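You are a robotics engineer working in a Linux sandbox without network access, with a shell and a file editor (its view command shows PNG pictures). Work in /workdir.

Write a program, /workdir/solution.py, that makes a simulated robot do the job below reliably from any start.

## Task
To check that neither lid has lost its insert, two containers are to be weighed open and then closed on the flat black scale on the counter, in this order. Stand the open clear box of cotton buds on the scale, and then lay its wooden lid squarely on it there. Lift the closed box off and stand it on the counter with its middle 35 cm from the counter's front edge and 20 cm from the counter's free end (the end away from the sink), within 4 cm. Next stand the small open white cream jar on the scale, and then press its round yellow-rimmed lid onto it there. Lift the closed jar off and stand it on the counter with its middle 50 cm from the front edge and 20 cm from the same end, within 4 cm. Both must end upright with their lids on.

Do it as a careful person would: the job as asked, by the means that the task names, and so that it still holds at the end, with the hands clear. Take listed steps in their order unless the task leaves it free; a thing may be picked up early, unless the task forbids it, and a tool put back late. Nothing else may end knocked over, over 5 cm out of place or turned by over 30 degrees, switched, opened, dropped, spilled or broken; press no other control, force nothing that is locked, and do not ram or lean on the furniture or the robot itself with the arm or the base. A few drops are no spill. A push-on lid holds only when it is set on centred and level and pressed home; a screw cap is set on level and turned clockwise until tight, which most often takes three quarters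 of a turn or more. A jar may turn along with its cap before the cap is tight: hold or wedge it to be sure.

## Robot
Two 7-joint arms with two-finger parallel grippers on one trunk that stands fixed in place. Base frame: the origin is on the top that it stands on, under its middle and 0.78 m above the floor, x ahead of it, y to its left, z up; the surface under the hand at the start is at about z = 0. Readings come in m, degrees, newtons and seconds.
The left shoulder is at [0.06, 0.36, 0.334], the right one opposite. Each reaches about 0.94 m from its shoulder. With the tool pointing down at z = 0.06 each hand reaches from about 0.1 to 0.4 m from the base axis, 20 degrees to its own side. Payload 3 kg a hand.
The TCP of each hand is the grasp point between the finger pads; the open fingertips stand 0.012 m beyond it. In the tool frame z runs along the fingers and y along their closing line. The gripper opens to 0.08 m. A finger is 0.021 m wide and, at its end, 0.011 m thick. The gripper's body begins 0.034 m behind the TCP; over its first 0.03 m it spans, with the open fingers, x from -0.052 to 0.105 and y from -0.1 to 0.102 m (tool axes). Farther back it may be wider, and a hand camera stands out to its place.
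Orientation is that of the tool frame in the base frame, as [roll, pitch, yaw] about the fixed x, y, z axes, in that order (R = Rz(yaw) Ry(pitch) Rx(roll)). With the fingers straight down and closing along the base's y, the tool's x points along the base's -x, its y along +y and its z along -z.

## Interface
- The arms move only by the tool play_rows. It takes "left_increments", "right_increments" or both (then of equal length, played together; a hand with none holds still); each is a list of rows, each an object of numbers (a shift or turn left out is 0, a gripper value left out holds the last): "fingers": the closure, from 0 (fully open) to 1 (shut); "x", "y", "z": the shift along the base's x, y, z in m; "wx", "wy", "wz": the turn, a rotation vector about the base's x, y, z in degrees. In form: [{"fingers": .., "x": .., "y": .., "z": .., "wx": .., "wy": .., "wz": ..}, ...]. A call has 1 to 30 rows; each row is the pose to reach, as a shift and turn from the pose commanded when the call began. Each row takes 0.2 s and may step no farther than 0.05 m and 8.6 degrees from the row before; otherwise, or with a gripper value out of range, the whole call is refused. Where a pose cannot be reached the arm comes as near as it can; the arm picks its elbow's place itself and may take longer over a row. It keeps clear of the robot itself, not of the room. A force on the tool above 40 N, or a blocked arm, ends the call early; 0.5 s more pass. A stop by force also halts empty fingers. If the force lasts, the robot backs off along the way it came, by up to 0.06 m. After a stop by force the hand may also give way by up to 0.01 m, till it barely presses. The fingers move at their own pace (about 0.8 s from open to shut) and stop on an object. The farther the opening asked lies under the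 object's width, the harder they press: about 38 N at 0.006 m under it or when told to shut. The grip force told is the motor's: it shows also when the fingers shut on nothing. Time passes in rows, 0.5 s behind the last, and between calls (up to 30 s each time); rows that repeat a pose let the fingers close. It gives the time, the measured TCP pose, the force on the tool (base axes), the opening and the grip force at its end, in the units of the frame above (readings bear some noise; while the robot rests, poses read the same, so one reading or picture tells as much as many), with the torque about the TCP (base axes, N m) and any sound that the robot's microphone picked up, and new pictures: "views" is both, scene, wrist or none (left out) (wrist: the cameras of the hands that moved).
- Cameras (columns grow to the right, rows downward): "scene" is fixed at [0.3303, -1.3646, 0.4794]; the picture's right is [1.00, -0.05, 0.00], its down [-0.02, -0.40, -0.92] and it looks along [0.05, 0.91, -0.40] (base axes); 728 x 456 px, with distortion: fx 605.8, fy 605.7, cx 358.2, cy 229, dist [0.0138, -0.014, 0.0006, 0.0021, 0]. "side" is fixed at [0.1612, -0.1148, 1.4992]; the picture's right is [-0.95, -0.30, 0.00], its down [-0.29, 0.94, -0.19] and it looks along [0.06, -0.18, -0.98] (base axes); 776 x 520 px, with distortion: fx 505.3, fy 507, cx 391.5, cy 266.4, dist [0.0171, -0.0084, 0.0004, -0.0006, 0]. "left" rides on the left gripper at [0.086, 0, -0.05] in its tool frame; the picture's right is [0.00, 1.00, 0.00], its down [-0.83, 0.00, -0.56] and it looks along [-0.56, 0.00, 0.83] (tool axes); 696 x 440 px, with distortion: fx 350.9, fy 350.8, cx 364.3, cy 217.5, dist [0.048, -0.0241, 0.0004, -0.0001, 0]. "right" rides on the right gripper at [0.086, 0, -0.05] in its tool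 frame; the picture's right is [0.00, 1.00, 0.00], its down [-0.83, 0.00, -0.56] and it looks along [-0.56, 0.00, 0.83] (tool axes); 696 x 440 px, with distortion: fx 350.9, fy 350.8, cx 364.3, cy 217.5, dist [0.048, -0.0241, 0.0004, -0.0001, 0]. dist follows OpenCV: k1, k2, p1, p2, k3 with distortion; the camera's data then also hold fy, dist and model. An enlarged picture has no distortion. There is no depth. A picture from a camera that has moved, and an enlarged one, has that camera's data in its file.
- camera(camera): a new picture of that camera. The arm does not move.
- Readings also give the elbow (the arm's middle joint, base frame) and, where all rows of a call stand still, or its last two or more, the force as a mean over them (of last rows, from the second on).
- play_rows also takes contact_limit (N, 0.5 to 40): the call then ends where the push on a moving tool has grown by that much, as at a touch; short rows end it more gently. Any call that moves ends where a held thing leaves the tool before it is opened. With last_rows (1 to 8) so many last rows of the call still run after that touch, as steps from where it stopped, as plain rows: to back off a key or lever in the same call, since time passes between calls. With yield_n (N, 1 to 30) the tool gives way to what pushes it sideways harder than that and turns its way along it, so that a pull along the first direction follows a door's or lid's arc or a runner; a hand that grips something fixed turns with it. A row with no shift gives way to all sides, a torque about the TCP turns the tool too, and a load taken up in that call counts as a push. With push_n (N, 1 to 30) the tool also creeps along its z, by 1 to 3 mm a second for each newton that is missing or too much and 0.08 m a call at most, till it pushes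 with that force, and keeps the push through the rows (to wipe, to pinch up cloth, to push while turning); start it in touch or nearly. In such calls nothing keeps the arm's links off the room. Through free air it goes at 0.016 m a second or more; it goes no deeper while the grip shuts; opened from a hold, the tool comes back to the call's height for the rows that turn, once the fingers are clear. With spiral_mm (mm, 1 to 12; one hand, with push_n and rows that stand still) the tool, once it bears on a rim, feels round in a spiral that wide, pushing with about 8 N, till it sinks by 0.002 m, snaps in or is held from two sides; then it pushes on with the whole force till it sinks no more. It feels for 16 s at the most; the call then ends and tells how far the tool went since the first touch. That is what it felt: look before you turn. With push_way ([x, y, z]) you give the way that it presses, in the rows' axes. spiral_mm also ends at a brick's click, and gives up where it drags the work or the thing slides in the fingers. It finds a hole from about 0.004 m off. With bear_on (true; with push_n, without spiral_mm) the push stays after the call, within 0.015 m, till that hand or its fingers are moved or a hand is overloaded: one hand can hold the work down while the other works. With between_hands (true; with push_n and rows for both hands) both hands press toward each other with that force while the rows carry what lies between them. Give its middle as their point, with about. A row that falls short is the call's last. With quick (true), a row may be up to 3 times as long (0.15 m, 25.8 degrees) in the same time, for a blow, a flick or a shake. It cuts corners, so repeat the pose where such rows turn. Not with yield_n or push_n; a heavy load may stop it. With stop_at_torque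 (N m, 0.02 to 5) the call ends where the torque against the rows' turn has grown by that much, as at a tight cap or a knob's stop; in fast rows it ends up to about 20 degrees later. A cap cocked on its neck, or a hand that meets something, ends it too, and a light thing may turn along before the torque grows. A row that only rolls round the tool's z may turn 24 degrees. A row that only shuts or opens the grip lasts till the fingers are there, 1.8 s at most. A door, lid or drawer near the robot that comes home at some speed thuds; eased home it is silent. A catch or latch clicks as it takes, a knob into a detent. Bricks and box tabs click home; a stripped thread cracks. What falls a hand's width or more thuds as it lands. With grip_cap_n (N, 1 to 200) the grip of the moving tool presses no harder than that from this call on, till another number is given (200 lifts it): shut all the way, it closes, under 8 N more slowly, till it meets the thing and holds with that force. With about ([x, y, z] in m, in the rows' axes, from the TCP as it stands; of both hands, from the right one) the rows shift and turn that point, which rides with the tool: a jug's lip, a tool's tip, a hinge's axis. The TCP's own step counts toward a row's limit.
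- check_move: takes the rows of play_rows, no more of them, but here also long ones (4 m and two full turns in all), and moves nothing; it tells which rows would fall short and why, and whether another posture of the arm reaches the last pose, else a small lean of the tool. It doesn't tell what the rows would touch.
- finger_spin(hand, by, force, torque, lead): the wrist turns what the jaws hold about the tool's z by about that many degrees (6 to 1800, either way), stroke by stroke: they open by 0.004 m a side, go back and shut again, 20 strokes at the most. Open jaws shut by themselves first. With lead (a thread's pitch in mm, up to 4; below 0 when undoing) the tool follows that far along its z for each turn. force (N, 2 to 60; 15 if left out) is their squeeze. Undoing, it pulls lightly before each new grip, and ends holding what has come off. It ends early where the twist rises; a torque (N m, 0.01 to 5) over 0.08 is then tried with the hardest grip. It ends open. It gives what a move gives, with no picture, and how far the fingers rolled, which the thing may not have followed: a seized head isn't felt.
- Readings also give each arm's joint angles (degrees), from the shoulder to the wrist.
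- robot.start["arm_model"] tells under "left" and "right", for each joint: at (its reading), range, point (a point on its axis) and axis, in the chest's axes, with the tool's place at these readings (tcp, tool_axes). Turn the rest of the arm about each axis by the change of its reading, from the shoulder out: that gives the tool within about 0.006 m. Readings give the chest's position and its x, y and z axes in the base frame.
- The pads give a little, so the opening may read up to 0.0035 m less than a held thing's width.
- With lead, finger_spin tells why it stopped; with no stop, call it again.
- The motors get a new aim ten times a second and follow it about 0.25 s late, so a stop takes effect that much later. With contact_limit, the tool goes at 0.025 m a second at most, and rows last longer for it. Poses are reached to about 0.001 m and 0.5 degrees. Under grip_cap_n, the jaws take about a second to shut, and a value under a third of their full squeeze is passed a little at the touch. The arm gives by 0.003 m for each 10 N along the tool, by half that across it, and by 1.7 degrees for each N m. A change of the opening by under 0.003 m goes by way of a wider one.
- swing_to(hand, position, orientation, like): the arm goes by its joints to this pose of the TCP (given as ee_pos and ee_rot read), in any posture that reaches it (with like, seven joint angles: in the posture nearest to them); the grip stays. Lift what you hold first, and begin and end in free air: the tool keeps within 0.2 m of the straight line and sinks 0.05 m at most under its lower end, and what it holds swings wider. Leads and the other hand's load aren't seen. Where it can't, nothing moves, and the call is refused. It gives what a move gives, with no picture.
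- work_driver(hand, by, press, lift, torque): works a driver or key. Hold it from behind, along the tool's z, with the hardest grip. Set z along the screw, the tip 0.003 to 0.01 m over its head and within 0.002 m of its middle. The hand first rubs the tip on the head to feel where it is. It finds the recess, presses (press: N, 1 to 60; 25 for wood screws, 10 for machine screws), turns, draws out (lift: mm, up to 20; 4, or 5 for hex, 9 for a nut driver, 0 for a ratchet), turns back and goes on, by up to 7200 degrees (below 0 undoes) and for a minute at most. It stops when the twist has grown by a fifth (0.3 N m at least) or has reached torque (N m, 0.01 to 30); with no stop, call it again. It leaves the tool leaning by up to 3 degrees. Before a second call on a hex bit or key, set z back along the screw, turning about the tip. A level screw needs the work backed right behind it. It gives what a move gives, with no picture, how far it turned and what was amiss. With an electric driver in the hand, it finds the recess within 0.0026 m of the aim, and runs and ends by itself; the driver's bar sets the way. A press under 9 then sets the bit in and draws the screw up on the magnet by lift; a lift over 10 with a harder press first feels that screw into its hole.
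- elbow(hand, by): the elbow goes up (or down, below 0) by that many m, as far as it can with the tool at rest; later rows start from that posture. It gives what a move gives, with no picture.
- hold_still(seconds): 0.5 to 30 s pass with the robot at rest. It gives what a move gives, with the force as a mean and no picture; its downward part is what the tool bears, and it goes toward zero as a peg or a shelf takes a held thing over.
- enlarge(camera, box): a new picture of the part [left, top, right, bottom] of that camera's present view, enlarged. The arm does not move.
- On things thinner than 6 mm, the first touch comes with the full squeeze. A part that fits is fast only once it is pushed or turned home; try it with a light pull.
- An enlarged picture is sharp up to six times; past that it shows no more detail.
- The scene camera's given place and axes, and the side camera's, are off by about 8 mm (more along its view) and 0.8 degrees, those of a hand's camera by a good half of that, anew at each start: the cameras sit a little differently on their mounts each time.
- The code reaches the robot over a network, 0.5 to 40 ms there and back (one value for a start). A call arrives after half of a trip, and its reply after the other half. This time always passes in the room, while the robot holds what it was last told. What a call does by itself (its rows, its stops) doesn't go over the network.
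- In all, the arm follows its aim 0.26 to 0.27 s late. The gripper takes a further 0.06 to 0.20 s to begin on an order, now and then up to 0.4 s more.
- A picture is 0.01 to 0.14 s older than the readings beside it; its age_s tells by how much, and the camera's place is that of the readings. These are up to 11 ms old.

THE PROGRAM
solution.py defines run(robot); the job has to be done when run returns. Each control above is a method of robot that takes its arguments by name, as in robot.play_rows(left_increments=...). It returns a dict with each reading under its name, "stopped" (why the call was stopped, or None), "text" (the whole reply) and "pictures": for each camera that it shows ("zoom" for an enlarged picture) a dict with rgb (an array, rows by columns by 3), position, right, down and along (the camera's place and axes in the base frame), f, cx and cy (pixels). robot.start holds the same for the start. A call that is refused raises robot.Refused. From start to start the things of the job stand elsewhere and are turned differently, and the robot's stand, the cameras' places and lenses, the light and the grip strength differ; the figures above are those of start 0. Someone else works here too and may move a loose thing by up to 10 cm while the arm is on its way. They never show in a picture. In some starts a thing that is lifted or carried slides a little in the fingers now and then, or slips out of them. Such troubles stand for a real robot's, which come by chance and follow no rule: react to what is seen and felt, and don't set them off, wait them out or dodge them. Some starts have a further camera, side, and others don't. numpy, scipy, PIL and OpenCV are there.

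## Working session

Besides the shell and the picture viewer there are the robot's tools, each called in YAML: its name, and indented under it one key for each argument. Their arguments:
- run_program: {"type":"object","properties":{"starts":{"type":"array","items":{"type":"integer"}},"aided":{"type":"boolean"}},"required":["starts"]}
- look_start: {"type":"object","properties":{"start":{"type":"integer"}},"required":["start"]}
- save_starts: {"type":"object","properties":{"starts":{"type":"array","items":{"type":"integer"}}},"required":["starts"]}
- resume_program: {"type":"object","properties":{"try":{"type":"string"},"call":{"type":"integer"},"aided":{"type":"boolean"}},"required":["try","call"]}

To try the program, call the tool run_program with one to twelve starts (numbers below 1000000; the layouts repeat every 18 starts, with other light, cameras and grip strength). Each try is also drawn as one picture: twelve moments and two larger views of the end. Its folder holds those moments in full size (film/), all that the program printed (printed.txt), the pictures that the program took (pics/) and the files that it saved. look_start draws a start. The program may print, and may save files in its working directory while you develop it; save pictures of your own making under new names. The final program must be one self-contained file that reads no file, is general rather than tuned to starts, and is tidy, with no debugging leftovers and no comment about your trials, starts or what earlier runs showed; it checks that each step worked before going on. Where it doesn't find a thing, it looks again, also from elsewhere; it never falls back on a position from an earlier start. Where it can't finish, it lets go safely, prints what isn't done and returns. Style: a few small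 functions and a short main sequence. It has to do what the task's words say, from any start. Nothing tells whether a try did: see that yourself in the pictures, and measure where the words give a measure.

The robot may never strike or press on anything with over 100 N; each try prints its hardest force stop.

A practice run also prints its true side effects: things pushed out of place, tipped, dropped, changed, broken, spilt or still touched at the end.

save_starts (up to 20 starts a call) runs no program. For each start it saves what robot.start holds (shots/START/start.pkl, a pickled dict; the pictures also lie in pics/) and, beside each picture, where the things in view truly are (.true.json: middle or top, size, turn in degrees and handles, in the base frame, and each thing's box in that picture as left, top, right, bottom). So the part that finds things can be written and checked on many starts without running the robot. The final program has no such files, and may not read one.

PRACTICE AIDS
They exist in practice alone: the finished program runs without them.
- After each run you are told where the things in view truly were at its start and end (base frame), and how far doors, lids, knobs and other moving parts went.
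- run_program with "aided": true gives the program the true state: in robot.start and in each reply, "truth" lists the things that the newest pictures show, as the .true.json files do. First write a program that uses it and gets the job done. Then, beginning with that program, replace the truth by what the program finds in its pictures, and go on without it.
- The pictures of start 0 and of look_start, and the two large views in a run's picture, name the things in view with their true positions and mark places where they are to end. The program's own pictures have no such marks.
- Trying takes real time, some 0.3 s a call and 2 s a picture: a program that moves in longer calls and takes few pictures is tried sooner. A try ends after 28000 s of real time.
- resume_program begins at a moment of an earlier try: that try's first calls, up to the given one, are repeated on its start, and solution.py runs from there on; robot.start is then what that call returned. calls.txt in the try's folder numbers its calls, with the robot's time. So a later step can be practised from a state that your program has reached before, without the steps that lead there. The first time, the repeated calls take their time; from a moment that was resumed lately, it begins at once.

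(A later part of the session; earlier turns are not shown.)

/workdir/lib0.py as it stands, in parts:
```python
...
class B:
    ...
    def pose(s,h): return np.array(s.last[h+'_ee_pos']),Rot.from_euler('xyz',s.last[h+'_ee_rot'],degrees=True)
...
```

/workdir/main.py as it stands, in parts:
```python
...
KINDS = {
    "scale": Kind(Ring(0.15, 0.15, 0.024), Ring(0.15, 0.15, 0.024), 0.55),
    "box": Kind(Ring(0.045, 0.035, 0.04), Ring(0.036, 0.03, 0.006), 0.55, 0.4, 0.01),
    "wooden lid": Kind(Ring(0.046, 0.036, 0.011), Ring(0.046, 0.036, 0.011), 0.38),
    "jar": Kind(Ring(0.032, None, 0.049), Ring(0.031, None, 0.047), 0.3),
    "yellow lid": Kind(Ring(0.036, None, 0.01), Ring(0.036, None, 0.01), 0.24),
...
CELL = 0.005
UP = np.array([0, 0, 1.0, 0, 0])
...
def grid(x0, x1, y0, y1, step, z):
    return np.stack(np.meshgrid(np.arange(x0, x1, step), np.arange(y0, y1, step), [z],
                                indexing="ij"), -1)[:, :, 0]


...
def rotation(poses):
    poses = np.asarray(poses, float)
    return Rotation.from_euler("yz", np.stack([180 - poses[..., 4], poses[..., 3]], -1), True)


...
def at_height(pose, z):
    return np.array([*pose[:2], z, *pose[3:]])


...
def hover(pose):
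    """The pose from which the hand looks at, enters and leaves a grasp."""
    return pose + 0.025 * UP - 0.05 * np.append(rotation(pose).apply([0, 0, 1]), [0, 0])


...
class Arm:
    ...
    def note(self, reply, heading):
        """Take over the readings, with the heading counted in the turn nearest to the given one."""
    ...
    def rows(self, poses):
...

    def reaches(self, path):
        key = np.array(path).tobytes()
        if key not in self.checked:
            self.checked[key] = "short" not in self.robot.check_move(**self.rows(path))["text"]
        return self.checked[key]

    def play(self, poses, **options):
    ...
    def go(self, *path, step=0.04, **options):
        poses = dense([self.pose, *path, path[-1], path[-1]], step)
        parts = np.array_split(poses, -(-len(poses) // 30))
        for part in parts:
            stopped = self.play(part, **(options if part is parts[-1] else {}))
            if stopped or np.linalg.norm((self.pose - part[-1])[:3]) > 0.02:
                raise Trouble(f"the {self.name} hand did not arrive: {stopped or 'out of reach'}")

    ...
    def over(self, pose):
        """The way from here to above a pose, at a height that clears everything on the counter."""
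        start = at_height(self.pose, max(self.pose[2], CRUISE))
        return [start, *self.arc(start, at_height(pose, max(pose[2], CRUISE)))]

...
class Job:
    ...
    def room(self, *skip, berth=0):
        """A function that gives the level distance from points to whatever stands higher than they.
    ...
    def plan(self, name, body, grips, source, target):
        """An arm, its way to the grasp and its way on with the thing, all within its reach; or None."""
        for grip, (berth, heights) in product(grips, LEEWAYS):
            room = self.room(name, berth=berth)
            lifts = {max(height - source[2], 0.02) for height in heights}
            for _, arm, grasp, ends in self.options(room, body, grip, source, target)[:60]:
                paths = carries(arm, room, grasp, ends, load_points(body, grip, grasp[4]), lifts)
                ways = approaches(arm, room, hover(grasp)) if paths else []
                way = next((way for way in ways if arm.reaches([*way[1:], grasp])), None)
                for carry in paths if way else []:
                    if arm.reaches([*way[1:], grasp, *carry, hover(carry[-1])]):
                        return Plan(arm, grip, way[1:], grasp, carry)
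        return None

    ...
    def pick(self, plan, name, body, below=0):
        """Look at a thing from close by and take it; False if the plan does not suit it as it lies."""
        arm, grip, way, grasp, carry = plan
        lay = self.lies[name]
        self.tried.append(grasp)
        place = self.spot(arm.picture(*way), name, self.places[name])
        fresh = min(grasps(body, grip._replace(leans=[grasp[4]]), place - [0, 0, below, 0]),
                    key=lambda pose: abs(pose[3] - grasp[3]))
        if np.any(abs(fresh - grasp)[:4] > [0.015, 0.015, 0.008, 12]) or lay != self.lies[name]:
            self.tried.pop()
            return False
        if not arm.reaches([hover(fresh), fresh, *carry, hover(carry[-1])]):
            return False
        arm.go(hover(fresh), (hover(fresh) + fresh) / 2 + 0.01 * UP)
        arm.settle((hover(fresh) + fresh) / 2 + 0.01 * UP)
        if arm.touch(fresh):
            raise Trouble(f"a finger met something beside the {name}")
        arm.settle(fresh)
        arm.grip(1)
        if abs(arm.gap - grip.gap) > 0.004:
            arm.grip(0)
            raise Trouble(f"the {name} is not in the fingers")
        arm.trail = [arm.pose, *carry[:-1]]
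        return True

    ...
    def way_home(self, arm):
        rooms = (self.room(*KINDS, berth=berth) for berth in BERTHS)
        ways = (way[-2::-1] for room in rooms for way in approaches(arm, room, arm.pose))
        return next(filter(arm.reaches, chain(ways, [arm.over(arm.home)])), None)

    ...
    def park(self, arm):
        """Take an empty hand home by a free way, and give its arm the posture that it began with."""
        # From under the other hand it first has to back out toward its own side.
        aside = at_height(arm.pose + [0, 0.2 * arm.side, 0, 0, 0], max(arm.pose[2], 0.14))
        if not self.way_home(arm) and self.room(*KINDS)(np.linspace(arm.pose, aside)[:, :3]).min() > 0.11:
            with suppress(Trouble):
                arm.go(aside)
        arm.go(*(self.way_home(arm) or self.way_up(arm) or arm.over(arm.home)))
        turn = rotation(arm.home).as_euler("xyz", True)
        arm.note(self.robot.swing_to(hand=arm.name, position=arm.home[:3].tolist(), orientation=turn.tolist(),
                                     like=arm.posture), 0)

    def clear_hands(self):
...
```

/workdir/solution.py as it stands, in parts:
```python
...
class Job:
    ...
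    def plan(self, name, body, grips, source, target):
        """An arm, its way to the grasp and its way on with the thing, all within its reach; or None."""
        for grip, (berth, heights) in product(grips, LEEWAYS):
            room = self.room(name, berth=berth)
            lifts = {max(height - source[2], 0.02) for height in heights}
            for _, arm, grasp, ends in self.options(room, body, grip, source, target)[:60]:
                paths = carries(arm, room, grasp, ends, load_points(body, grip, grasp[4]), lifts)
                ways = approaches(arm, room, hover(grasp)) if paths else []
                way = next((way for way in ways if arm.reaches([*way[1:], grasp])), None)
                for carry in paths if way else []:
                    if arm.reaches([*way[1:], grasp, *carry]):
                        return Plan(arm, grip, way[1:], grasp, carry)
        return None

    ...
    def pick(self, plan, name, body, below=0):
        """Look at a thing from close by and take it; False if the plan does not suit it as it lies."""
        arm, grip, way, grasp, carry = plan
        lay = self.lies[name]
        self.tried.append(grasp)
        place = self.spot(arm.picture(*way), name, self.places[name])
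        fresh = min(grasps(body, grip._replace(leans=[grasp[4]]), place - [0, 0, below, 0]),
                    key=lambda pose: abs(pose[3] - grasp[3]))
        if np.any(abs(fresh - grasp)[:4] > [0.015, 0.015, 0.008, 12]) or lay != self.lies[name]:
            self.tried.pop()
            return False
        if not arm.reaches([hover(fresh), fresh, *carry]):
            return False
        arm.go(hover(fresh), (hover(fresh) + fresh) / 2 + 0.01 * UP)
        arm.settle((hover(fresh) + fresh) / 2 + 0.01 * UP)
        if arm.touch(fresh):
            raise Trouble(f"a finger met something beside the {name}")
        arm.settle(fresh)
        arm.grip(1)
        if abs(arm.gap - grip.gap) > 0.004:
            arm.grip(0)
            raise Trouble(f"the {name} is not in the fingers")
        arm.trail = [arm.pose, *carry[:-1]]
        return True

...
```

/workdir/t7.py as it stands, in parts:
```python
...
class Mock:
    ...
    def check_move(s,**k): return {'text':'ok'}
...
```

resume_program:
  try: "053_start312"
  call: 79

```text
start 312: the program crashed; ended at 171 s after 69 calls; force stops 0; side effects: none; picture: runs/055_start312/film.png
truly, at the start (base frame, m): cotton bud box middle [0.493, -0.383, 0.02], turned -21.0 degrees; bathroom scale pan top [0.27, -0.572, 0.024], turned 0.0 degrees; cotton bud box lid middle [0.483, -0.549, 0.006], turned -90.0 degrees; bathroom counter top [0.32, -0.215, 0.0], turned 0.0 degrees; body butter jar middle [0.054, -0.15, 0.025], turned 120.0 degrees; soap pump middle [0.414, -0.08, 0.165], slid to -0.0 (shut 0.0, open 0.016); soap pump collar middle [0.43, -0.08, 0.076], turned 0.0 degrees; tilting mirror glass middle [0.6, 0.03, 0.19], turned to 0.0 degrees (shut 0.0, open 40.0); soap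 dispenser middle [0.43, -0.08, 0.068], turned 0.0 degrees; tumbler middle [0.5, -0.2, 0.046], turned -90.0 degrees; toothpaste tube middle [0.63, -0.15, 0.083], turned -90.0 degrees; lid middle [0.61, -0.29, 0.202], turned -90.0 degrees; stand mirror middle [0.6, 0.03, 0.097], turned 0.0 degrees; cotton bud middle [0.483, -0.407, 0.006], turned -21.0 degrees; cotton bud middle [0.486, -0.396, 0.006], turned -21.0 degrees; cotton bud middle [0.487, -0.403, 0.006], turned -21.0 degrees
truly, at the end (base frame, m): cotton bud box middle [0.274, -0.585, 0.044], turned 60.0 degrees; bathroom scale pan top [0.27, -0.572, 0.024], turned 0.0 degrees; cotton bud box lid middle [0.483, -0.549, 0.006], turned -90.0 degrees; bathroom counter top [0.32, -0.215, 0.0], turned 0.0 degrees; body butter jar middle [0.054, -0.15, 0.025], turned 120.0 degrees; cotton bud middle [0.271, -0.585, 0.03], turned 59.0 degrees; cotton bud middle [0.278, -0.585, 0.03], turned 59.0 degrees; cotton bud middle [0.282, -0.59, 0.03], turned 59.0 degrees; cotton bud middle [0.267, -0.581, 0.03], turned 59.0 degrees; cotton bud middle [0.285, -0.594, 0.03], turned 59.0 degrees; cotton bud middle [0.263, -0.577, 0.03], turned 60.0 degrees; cotton bud middle [0.257, -0.577, 0.03], turned 59.0 degrees; cotton bud middle [0.292, -0.594, 0.03], turned 59.0 degrees; cotton bud middle [0.296, -0.598, 0.03], turned 58.0 degrees; cotton bud middle [0.253, -0.572, 0.03], turned 59.0 degrees; bathroom scale middle [0.27, -0.59, 0.012], turned 0.0 degrees
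truly, parts that move: soap pump slides from 0 (shut) to 16 (open) mm: -0 at the start, -0 to -0 on the way, -0 at the end; tilting mirror glass turns from 0 (shut) to 40 (open) degrees: 0 at the start, 0 to 0 on the way, 0 at the end
 hand would fall short: row 1 (row 1: joint 5, 6 at its end (1 is at the shoulder); short by 0.195 m and 45.0 degrees; another posture of the arm
45 15 1.37 right hand would fall short: row 1 (row 1: joint 5, 6 at its end (1 is at the shoulder); short by 0.196 m and 47.0 degrees; another posture of the arm
45 30 1.4 right hand would fall short: row 1 (row 1: joint 5, 6 at its end (1 is at the shoulder); short by 0.196 m and 53.0 degrees; another posture of the arm
45 45 1.41 right hand would fall short: row 1 (row 1: joint 5, 6 at its end (1 is at the shoulder); short by 0.196 m and 63.0 degrees; another posture of the arm
-45 -45 1.26 right hand would fall short: row 1 (row 1: joint 5, 6 at its end (1 is at the shoulder); short by 0.186 m and 59.0 degrees; another posture of the arm
-45 -30 1.23 right hand would fall short: row 1 (row 1: joint 5, 6 at its end (1 is at the shoulder); short by 0.188 m and 51.0 degrees; another posture of the arm
-45 -15 1.21 right hand would fall short: row 1 (row 1: joint 5, 6 at its end (1 is at the shoulder); short by 0.187 m and 44.0 degrees; another posture of the arm
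-45 0 1.18 right hand would fall short: row 1 (row 1: joint 5, 6 at its end (1 is at the shoulder); short by 0.187 m and 43.0 degrees; another posture of the arm
-45 15 1.18 right hand would fall short: row 1 (row 1: joint 5, 6 at its end (1 is at the shoulder); short by 0.187 m and 44.0 degrees; another posture of the arm
-45 30 1.37 right hand would fall short: row 1 (row 1: joint 5, 6 at its end (1 is at the shoulder); short by 0.189 m and 51.0 degrees; another posture of the arm
-45 45 inf right hand would fall short: row 1 (row 1: joint 5, 6 at its end (1 is at the shoulder); short by 0.193 m and 61.0 degrees; another posture of the arm
home None up None
Traceback (most recent call last):
  File "solution.py", line 1060, in run
    job.park(arm)
    ~~~~~~~~^^^^^
  File "solution.py", line 988, in park
    arm.go(*(self.way_home(arm) or self.way_up(arm) or arm.over(arm.home)))
    ~~~~~~^^^^^^^^^^^^^^^^^^^^^^^^^^^^^^^^^^^^^^^^^^^^^^^^^^^^^^^^^^^^^^^^^
  File "solution.py", line 438, in go
    raise Trouble(f"the {self.name} hand did not arrive: {stopped or 'out of reach'}")
<run_path>.Trouble: the right hand did not arrive: out of reach
```

```bash
cd /workdir; cp main_v11.py solution.py; cat runs/055_start312/printed.txt; cat runs/055_start312/calls.txt | tail -12
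```

```text
[ 0.06  -0.36   0.334] [25.3, -30.6, -21.3, 122.8, -6.1, 120.0, 8.7]
0 -45 1.26 right hand would fall short: row 1 (row 1: joint 5, 6 at its end (1 is at the shoulder); short by 0.176 m and 39.0 degrees; another posture of the arm
0 -30 1.19 right hand would fall short: row 1 (row 1: joint 5, 6 at its end (1 is at the shoulder); short by 0.186 m and 28.0 degrees; another posture of the arm
0 -15 1.13 right hand would fall short: row 1 (row 1: joint 5, 6 at its end (1 is at the shoulder); short by 0.192 m and 14.0 degrees; another posture of the arm
0 0 1.09 right hand would fall short: row 1 (row 1: joint 5, 6 at its end (1 is at the shoulder); short by 0.193 m and 0.0 degrees; another posture of the arm 
0 15 1.1 right hand would fall short: row 1 (row 1: joint 5, 6 at its end (1 is at the shoulder); short by 0.195 m and 15.0 degrees; another posture of the arm
0 30 1.13 right hand would fall short: row 1 (row 1: joint 5, 6 at its end (1 is at the shoulder); short by 0.196 m and 30.0 degrees; another posture of the arm
0 45 1.15 right hand would fall short: row 1 (row 1: joint 5, 6 at its end (1 is at the shoulder); short by 0.196 m and 45.0 degrees; another posture of the arm
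45 -45 inf every row is in reach
45 -30 1.4 right hand would fall short: row 1 (row 1: joint 5, 6 at its end (1 is at the shoulder); short by 0.188 m and 51.0 degrees; another posture of the arm
45 -15 1.3 right hand would fall short: row 1 (row 1: joint 5, 6 at its end (1 is at the shoulder); short by 0.193 m and 46.0 degrees; another posture of the arm
45 0 1.34 right hand would fall short: row 1 (row 1: joint 5, 6 at its end (1 is at the shoulder); short by 0.195 m and 45.0 degrees; another posture of the arm
45 15 1.37 right hand would fall short: row 1 (row 1: joint 5, 6 at its end (1 is at the shoulder); short by 0.196 m and 47.0 degrees; another posture of the arm
45 30 1.4 right hand would fall short: row 1 (row 1: joint 5, 6 at its end (1 is at the shoulder); short by 0.196 m and 53.0 degrees; another posture of the arm
45 45 1.41 right hand would fall short: row 1 (row 1: joint 5, 6 at its end (1 is at the shoulder); short by 0.196 m and 63.0 degrees; another posture of the arm
-45 -45 1.26 right hand would fall short: row 1 (row 1: joint 5, 6 at its end (1 is at the shoulder); short by 0.186 m and 59.0 degrees; another posture of the arm
-45 -30 1.23 right hand would fall short: row 1 (row 1: joint 5, 6 at its end (1 is at the shoulder); short by 0.188 m and 51.0 degrees; another posture of the arm
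-45 -15 1.21 right hand would fall short: row 1 (row 1: joint 5, 6 at its end (1 is at the shoulder); short by 0.187 m and 44.0 degrees; another posture of the arm
-45 0 1.18 right hand would fall short: row 1 (row 1: joint 5, 6 at its end (1 is at the shoulder); short by 0.187 m and 43.0 degrees; another posture of the arm
-45 15 1.18 right hand would fall short: row 1 (row 1: joint 5, 6 at its end (1 is at the shoulder); short by 0.187 m and 44.0 degrees; another posture of the arm
-45 30 1.37 right hand would fall short: row 1 (row 1: joint 5, 6 at its end (1 is at the shoulder); short by 0.189 m and 51.0 degrees; another posture of the arm
-45 45 inf right hand would fall short: row 1 (row 1: joint 5, 6 at its end (1 is at the shoulder); short by 0.193 m and 61.0 degrees; another posture of the arm
home None up None
Traceback (most recent call last):
  File "solution.py", line 1060, in run
    job.park(arm)
    ~~~~~~~~^^^^^
  File "solution.py", line 988, in park
    arm.go(*(self.way_home(arm) or self.way_up(arm) or arm.over(arm.home)))
    ~~~~~~^^^^^^^^^^^^^^^^^^^^^^^^^^^^^^^^^^^^^^^^^^^^^^^^^^^^^^^^^^^^^^^^^
  File "solution.py", line 438, in go
    raise Trouble(f"the {self.name} hand did not arrive: {stopped or 'out of reach'}")
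<run_path>.Trouble: the right hand did not arrive: out of reach
137 170.1 s check_move
138 170.1 s check_move
139 170.2 s check_move
140 170.2 s check_move
141 170.2 s check_move
142 170.2 s check_move
143 170.3 s check_move
144 170.3 s check_move
145 170.3 s check_move
146 170.4 s check_move
147 170.4 s check_move
148 171.2 s play_rows
```

```bash
cd /workdir; cp main_v11.py main.py; python - <<'EOF'
s=open('main.py').read()
def rep(a,b):
    global s
    assert s.count(a)==1,(a,s.count(a))
    s=s.replace(a,b)
rep("""                    if arm.reaches([*way[1:], grasp, *carry]):
""","""                    if arm.reaches([*way[1:], grasp, *carry, hover(carry[-1])]):
""")
rep("""        if not arm.reaches([hover(fresh), fresh, *carry]):
""","""        if not arm.reaches([hover(fresh), fresh, *carry, hover(carry[-1])]):
""")
rep('''    def reaches(self, path):
        key = np.array(path).tobytes()
        if key not in self.checked:
            self.checked[key] = "short" not in self.robot.check_move(**self.rows(path))["text"]
        return self.checked[key]
''','''    def check(self, path):
        key = np.array(path).tobytes()
        if key not in self.checked:
            self.checked[key] = self.robot.check_move(**self.rows(path))["text"]
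        return self.checked[key]

    def reaches(self, path):
        return "short" not in self.check(path)

    def jammed(self):
        """Whether a joint at its end keeps the hand from rising."""
        return "at its end" in self.check([self.pose + 0.05 * UP])

    def swing(self, pose):
        """Go to a pose by the joints, into the posture nearest to the one that the arm began with."""
        turn = rotation(pose).as_euler("xyz", True)
        self.note(self.robot.swing_to(hand=self.name, position=pose[:3].tolist(), orientation=turn.tolist(),
                                      like=self.posture), pose[3])
''')
rep("""        if not self.way_home(arm) and self.room(*KINDS)(np.linspace(arm.pose, aside)[:, :3]).min() > 0.11:
            arm.go(aside)
        arm.go(*(self.way_home(arm) or arm.over(arm.home)))
        turn = rotation(arm.home).as_euler("xyz", True)
        arm.note(self.robot.swing_to(hand=arm.name, position=arm.home[:3].tolist(), orientation=turn.tolist(),
                                     like=arm.posture), 0)
""","""        if not self.way_home(arm) and self.room(*KINDS)(np.linspace(arm.pose, aside)[:, :3]).min() > 0.11:
            with suppress(Trouble):
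                arm.go(aside)
        if not self.way_home(arm) and arm.jammed():
            arm.swing(at_height(arm.pose, 0.4))
        arm.go(*(self.way_home(arm) or arm.over(arm.home)))
        arm.swing(arm.home)
""")
open('main.py','w').write(s)
EOF
cat > dbg_stuck.py <<'EOF'

def run(robot):
    warnings.simplefilter("ignore")
    np.set_printoptions(precision=3, suppress=True, linewidth=200)
    job = Job(robot)
    left, arm = job.arms
    j = list(robot.start["left_joint angles"])
    arm.posture = [-j[0], j[1], -j[2], j[3], -j[4], j[5], -j[6]]
    job.cells = grid(-0.2, 0.85, -1.3, 0.3, CELL, 0)
    job.heights = np.zeros(job.cells.shape[:2])
    job.heights[job.cells[..., 0] > 0.66] = 1
    job.places = {"scale": np.array([0.27, -0.59, 0, 0])}
    sw = Arm.swing
    def swing(self, pose):
        print("swing from", self.pose, self.reply["right_joint angles"], self.reply["t"])
        sw(self, pose)
        print("   to", self.pose, self.reply["right_joint angles"], self.reply["t"], self.reply["stopped"])
    Arm.swing = swing
    job.park(arm)
    print(arm.pose, arm.reply["right_joint angles"], arm.reply["stopped"])
EOF
cat main.py dbg_stuck.py > solution.py
```

```text
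(no output)
```

resume_program:
  try: "053_start312"
  call: 79

```text
start 312: the program ran to its end; ended at 178 s after 14 calls; force stops 0; side effects: none; picture: runs/056_start312/film.png
truly, at the start (base frame, m): cotton bud box middle [0.493, -0.383, 0.02], turned -21.0 degrees; bathroom scale pan top [0.27, -0.572, 0.024], turned 0.0 degrees; cotton bud box lid middle [0.483, -0.549, 0.006], turned -90.0 degrees; bathroom counter top [0.32, -0.215, 0.0], turned 0.0 degrees; body butter jar middle [0.054, -0.15, 0.025], turned 120.0 degrees; soap pump middle [0.414, -0.08, 0.165], slid to -0.0 (shut 0.0, open 0.016); soap pump collar middle [0.43, -0.08, 0.076], turned 0.0 degrees; tilting mirror glass middle [0.6, 0.03, 0.19], turned to 0.0 degrees (shut 0.0, open 40.0); soap dispenser middle [0.43, -0.08, 0.068], turned 0.0 degrees; tumbler middle [0.5, -0.2, 0.046], turned -90.0 degrees; toothpaste tube middle [0.63, -0.15, 0.083], turned -90.0 degrees; lid middle [0.61, -0.29, 0.202], turned -90.0 degrees; stand mirror middle [0.6, 0.03, 0.097], turned 0.0 degrees; cotton bud middle [0.483, -0.407, 0.006], turned -21.0 degrees; cotton bud middle [0.486, -0.396, 0.006], turned -21.0 degrees; cotton bud middle [0.487, -0.403, 0.006], turned -21.0 degrees
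truly, at the end (base frame, m): cotton bud box middle [0.274, -0.585, 0.044], turned 60.0 degrees; bathroom scale pan top [0.27, -0.572, 0.024], turned 0.0 degrees; cotton bud box lid middle [0.483, -0.549, 0.006], turned -90.0 degrees; bathroom counter top [0.32, -0.215, 0.0], turned 0.0 degrees; body butter jar middle [0.054, -0.15, 0.025], turned 120.0 degrees; ceiling light switch middle [0.51, 0.609, 0.427], turned to 7.0 degrees (shut -7.0, open 7.0); mirror light switch middle [0.56, 0.609, 0.427], turned to 7.0 degrees (shut -7.0, open 7.0); fan switch middle [0.61, 0.609, 0.427], turned to -7.0 degrees (shut -7.0, open 7.0); worn brush head middle [0.6, 0.37, 0.202], turned 0.0 degrees; lid middle [0.61, -0.29, 0.202], turned -90.0 degrees; hair dryer plug middle [0.51, 0.608, 0.17], turned 0.0 degrees; soap pump middle [0.414, -0.08, 0.165], slid to -0.0 (shut 0.0, open 0.016); toothbrush button middle [0.586, 0.37, 0.117], slid to -0.0 (shut 0.0, open 0.002)
truly, parts that move: soap pump slides from 0 (shut) to 16 (open) mm: -0 at the start, -0 to -0 on the way, -0 at the end; tilting mirror glass turns from 0 (shut) to 40 (open) degrees: 0 at the start, 0 to 0 on the way, 0 at the end; ceiling light switch turns from -7 (shut) to 7 (open) degrees: 7 at the start, 7 to 7 on the way, 7 at the end; mirror light switch turns from -7 (shut) to 7 (open) degrees: 7 at the start, 7 to 7 on the way, 7 at the end; fan switch turns from -7 (shut) to 7 (open) degrees: -7 at the start, -7 to -7 on the way, -7 at the end; toothbrush button slides from 0 (shut) to 2 (open) mm: -0 at the start, -0 to -0 on the way, -0 at the end
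swing from [ 0.268 -0.599  0.104 59.947 14.801] [-71.1, 20.1, 9.9, 135.7, -162.5, -33.1, 43.0] 167.5
   to [ 0.268 -0.599  0.4   60.026 14.8  ] [8.8, -65.6, -46.1, 143.6, -26.6, 89.1, -76.3] 172.2 None
swing from [  0.329  -0.383   0.482  -0.032 -34.1  ] [6.0, -28.5, -7.0, 122.8, -3.5, 119.6, 0.2] 176.6
   to [  0.33   -0.38    0.48   -0.044 -34.1  ] [-23.9, -29.6, 16.3, 123.1, 1.3, 119.1, -11.7] 178.3 None
[  0.33   -0.38    0.48   -0.044 -34.1  ] [-23.9, -29.6, 16.3, 123.1, 1.3, 119.1, -11.7] None
```

```bash
cd /workdir; cp main_v11.py solution.py; cat runs/056_start312/printed.txt
```

```text
swing from [ 0.268 -0.599  0.104 59.947 14.801] [-71.1, 20.1, 9.9, 135.7, -162.5, -33.1, 43.0] 167.5
   to [ 0.268 -0.599  0.4   60.026 14.8  ] [8.8, -65.6, -46.1, 143.6, -26.6, 89.1, -76.3] 172.2 None
swing from [  0.329  -0.383   0.482  -0.032 -34.1  ] [6.0, -28.5, -7.0, 122.8, -3.5, 119.6, 0.2] 176.6
   to [  0.33   -0.38    0.48   -0.044 -34.1  ] [-23.9, -29.6, 16.3, 123.1, 1.3, 119.1, -11.7] 178.3 None
[  0.33   -0.38    0.48   -0.044 -34.1  ] [-23.9, -29.6, 16.3, 123.1, 1.3, 119.1, -11.7] None
```

```bash
cd /workdir; cp main.py main_v12.py; cp main.py solution.py; python -m pyflakes solution.py 2>/dev/null; awk 'length>115' solution.py | wc -l; diff main_v11.py main_v12.py
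```

```text
0
419c419
<     def reaches(self, path):
---
>     def check(self, path):
422c422
<             self.checked[key] = "short" not in self.robot.check_move(**self.rows(path))["text"]
---
>             self.checked[key] = self.robot.check_move(**self.rows(path))["text"]
424a425,437
>     def reaches(self, path):
>         return "short" not in self.check(path)
> 
>     def jammed(self):
>         """Whether a joint at its end keeps the hand from rising."""
>         return "at its end" in self.check([self.pose + 0.05 * UP])
> 
>     def swing(self, pose):
>         """Go to a pose by the joints, into the posture nearest to the one that the arm began with."""
>         turn = rotation(pose).as_euler("xyz", True)
>         self.note(self.robot.swing_to(hand=self.name, position=pose[:3].tolist(), orientation=turn.tolist(),
>                                       like=self.posture), pose[3])
> 
760c773
<                     if arm.reaches([*way[1:], grasp, *carry]):
---
>                     if arm.reaches([*way[1:], grasp, *carry, hover(carry[-1])]):
777c790
<         if not arm.reaches([hover(fresh), fresh, *carry]):
---
>         if not arm.reaches([hover(fresh), fresh, *carry, hover(carry[-1])]):
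980c993,996
<             arm.go(aside)
---
>             with suppress(Trouble):
>                 arm.go(aside)
>         if not self.way_home(arm) and arm.jammed():
>             arm.swing(at_height(arm.pose, 0.4))
982,984c998
<         turn = rotation(arm.home).as_euler("xyz", True)
<         arm.note(self.robot.swing_to(hand=arm.name, position=arm.home[:3].tolist(), orientation=turn.tolist(),
<                                      like=arm.posture), 0)
---
>         arm.swing(arm.home)
```

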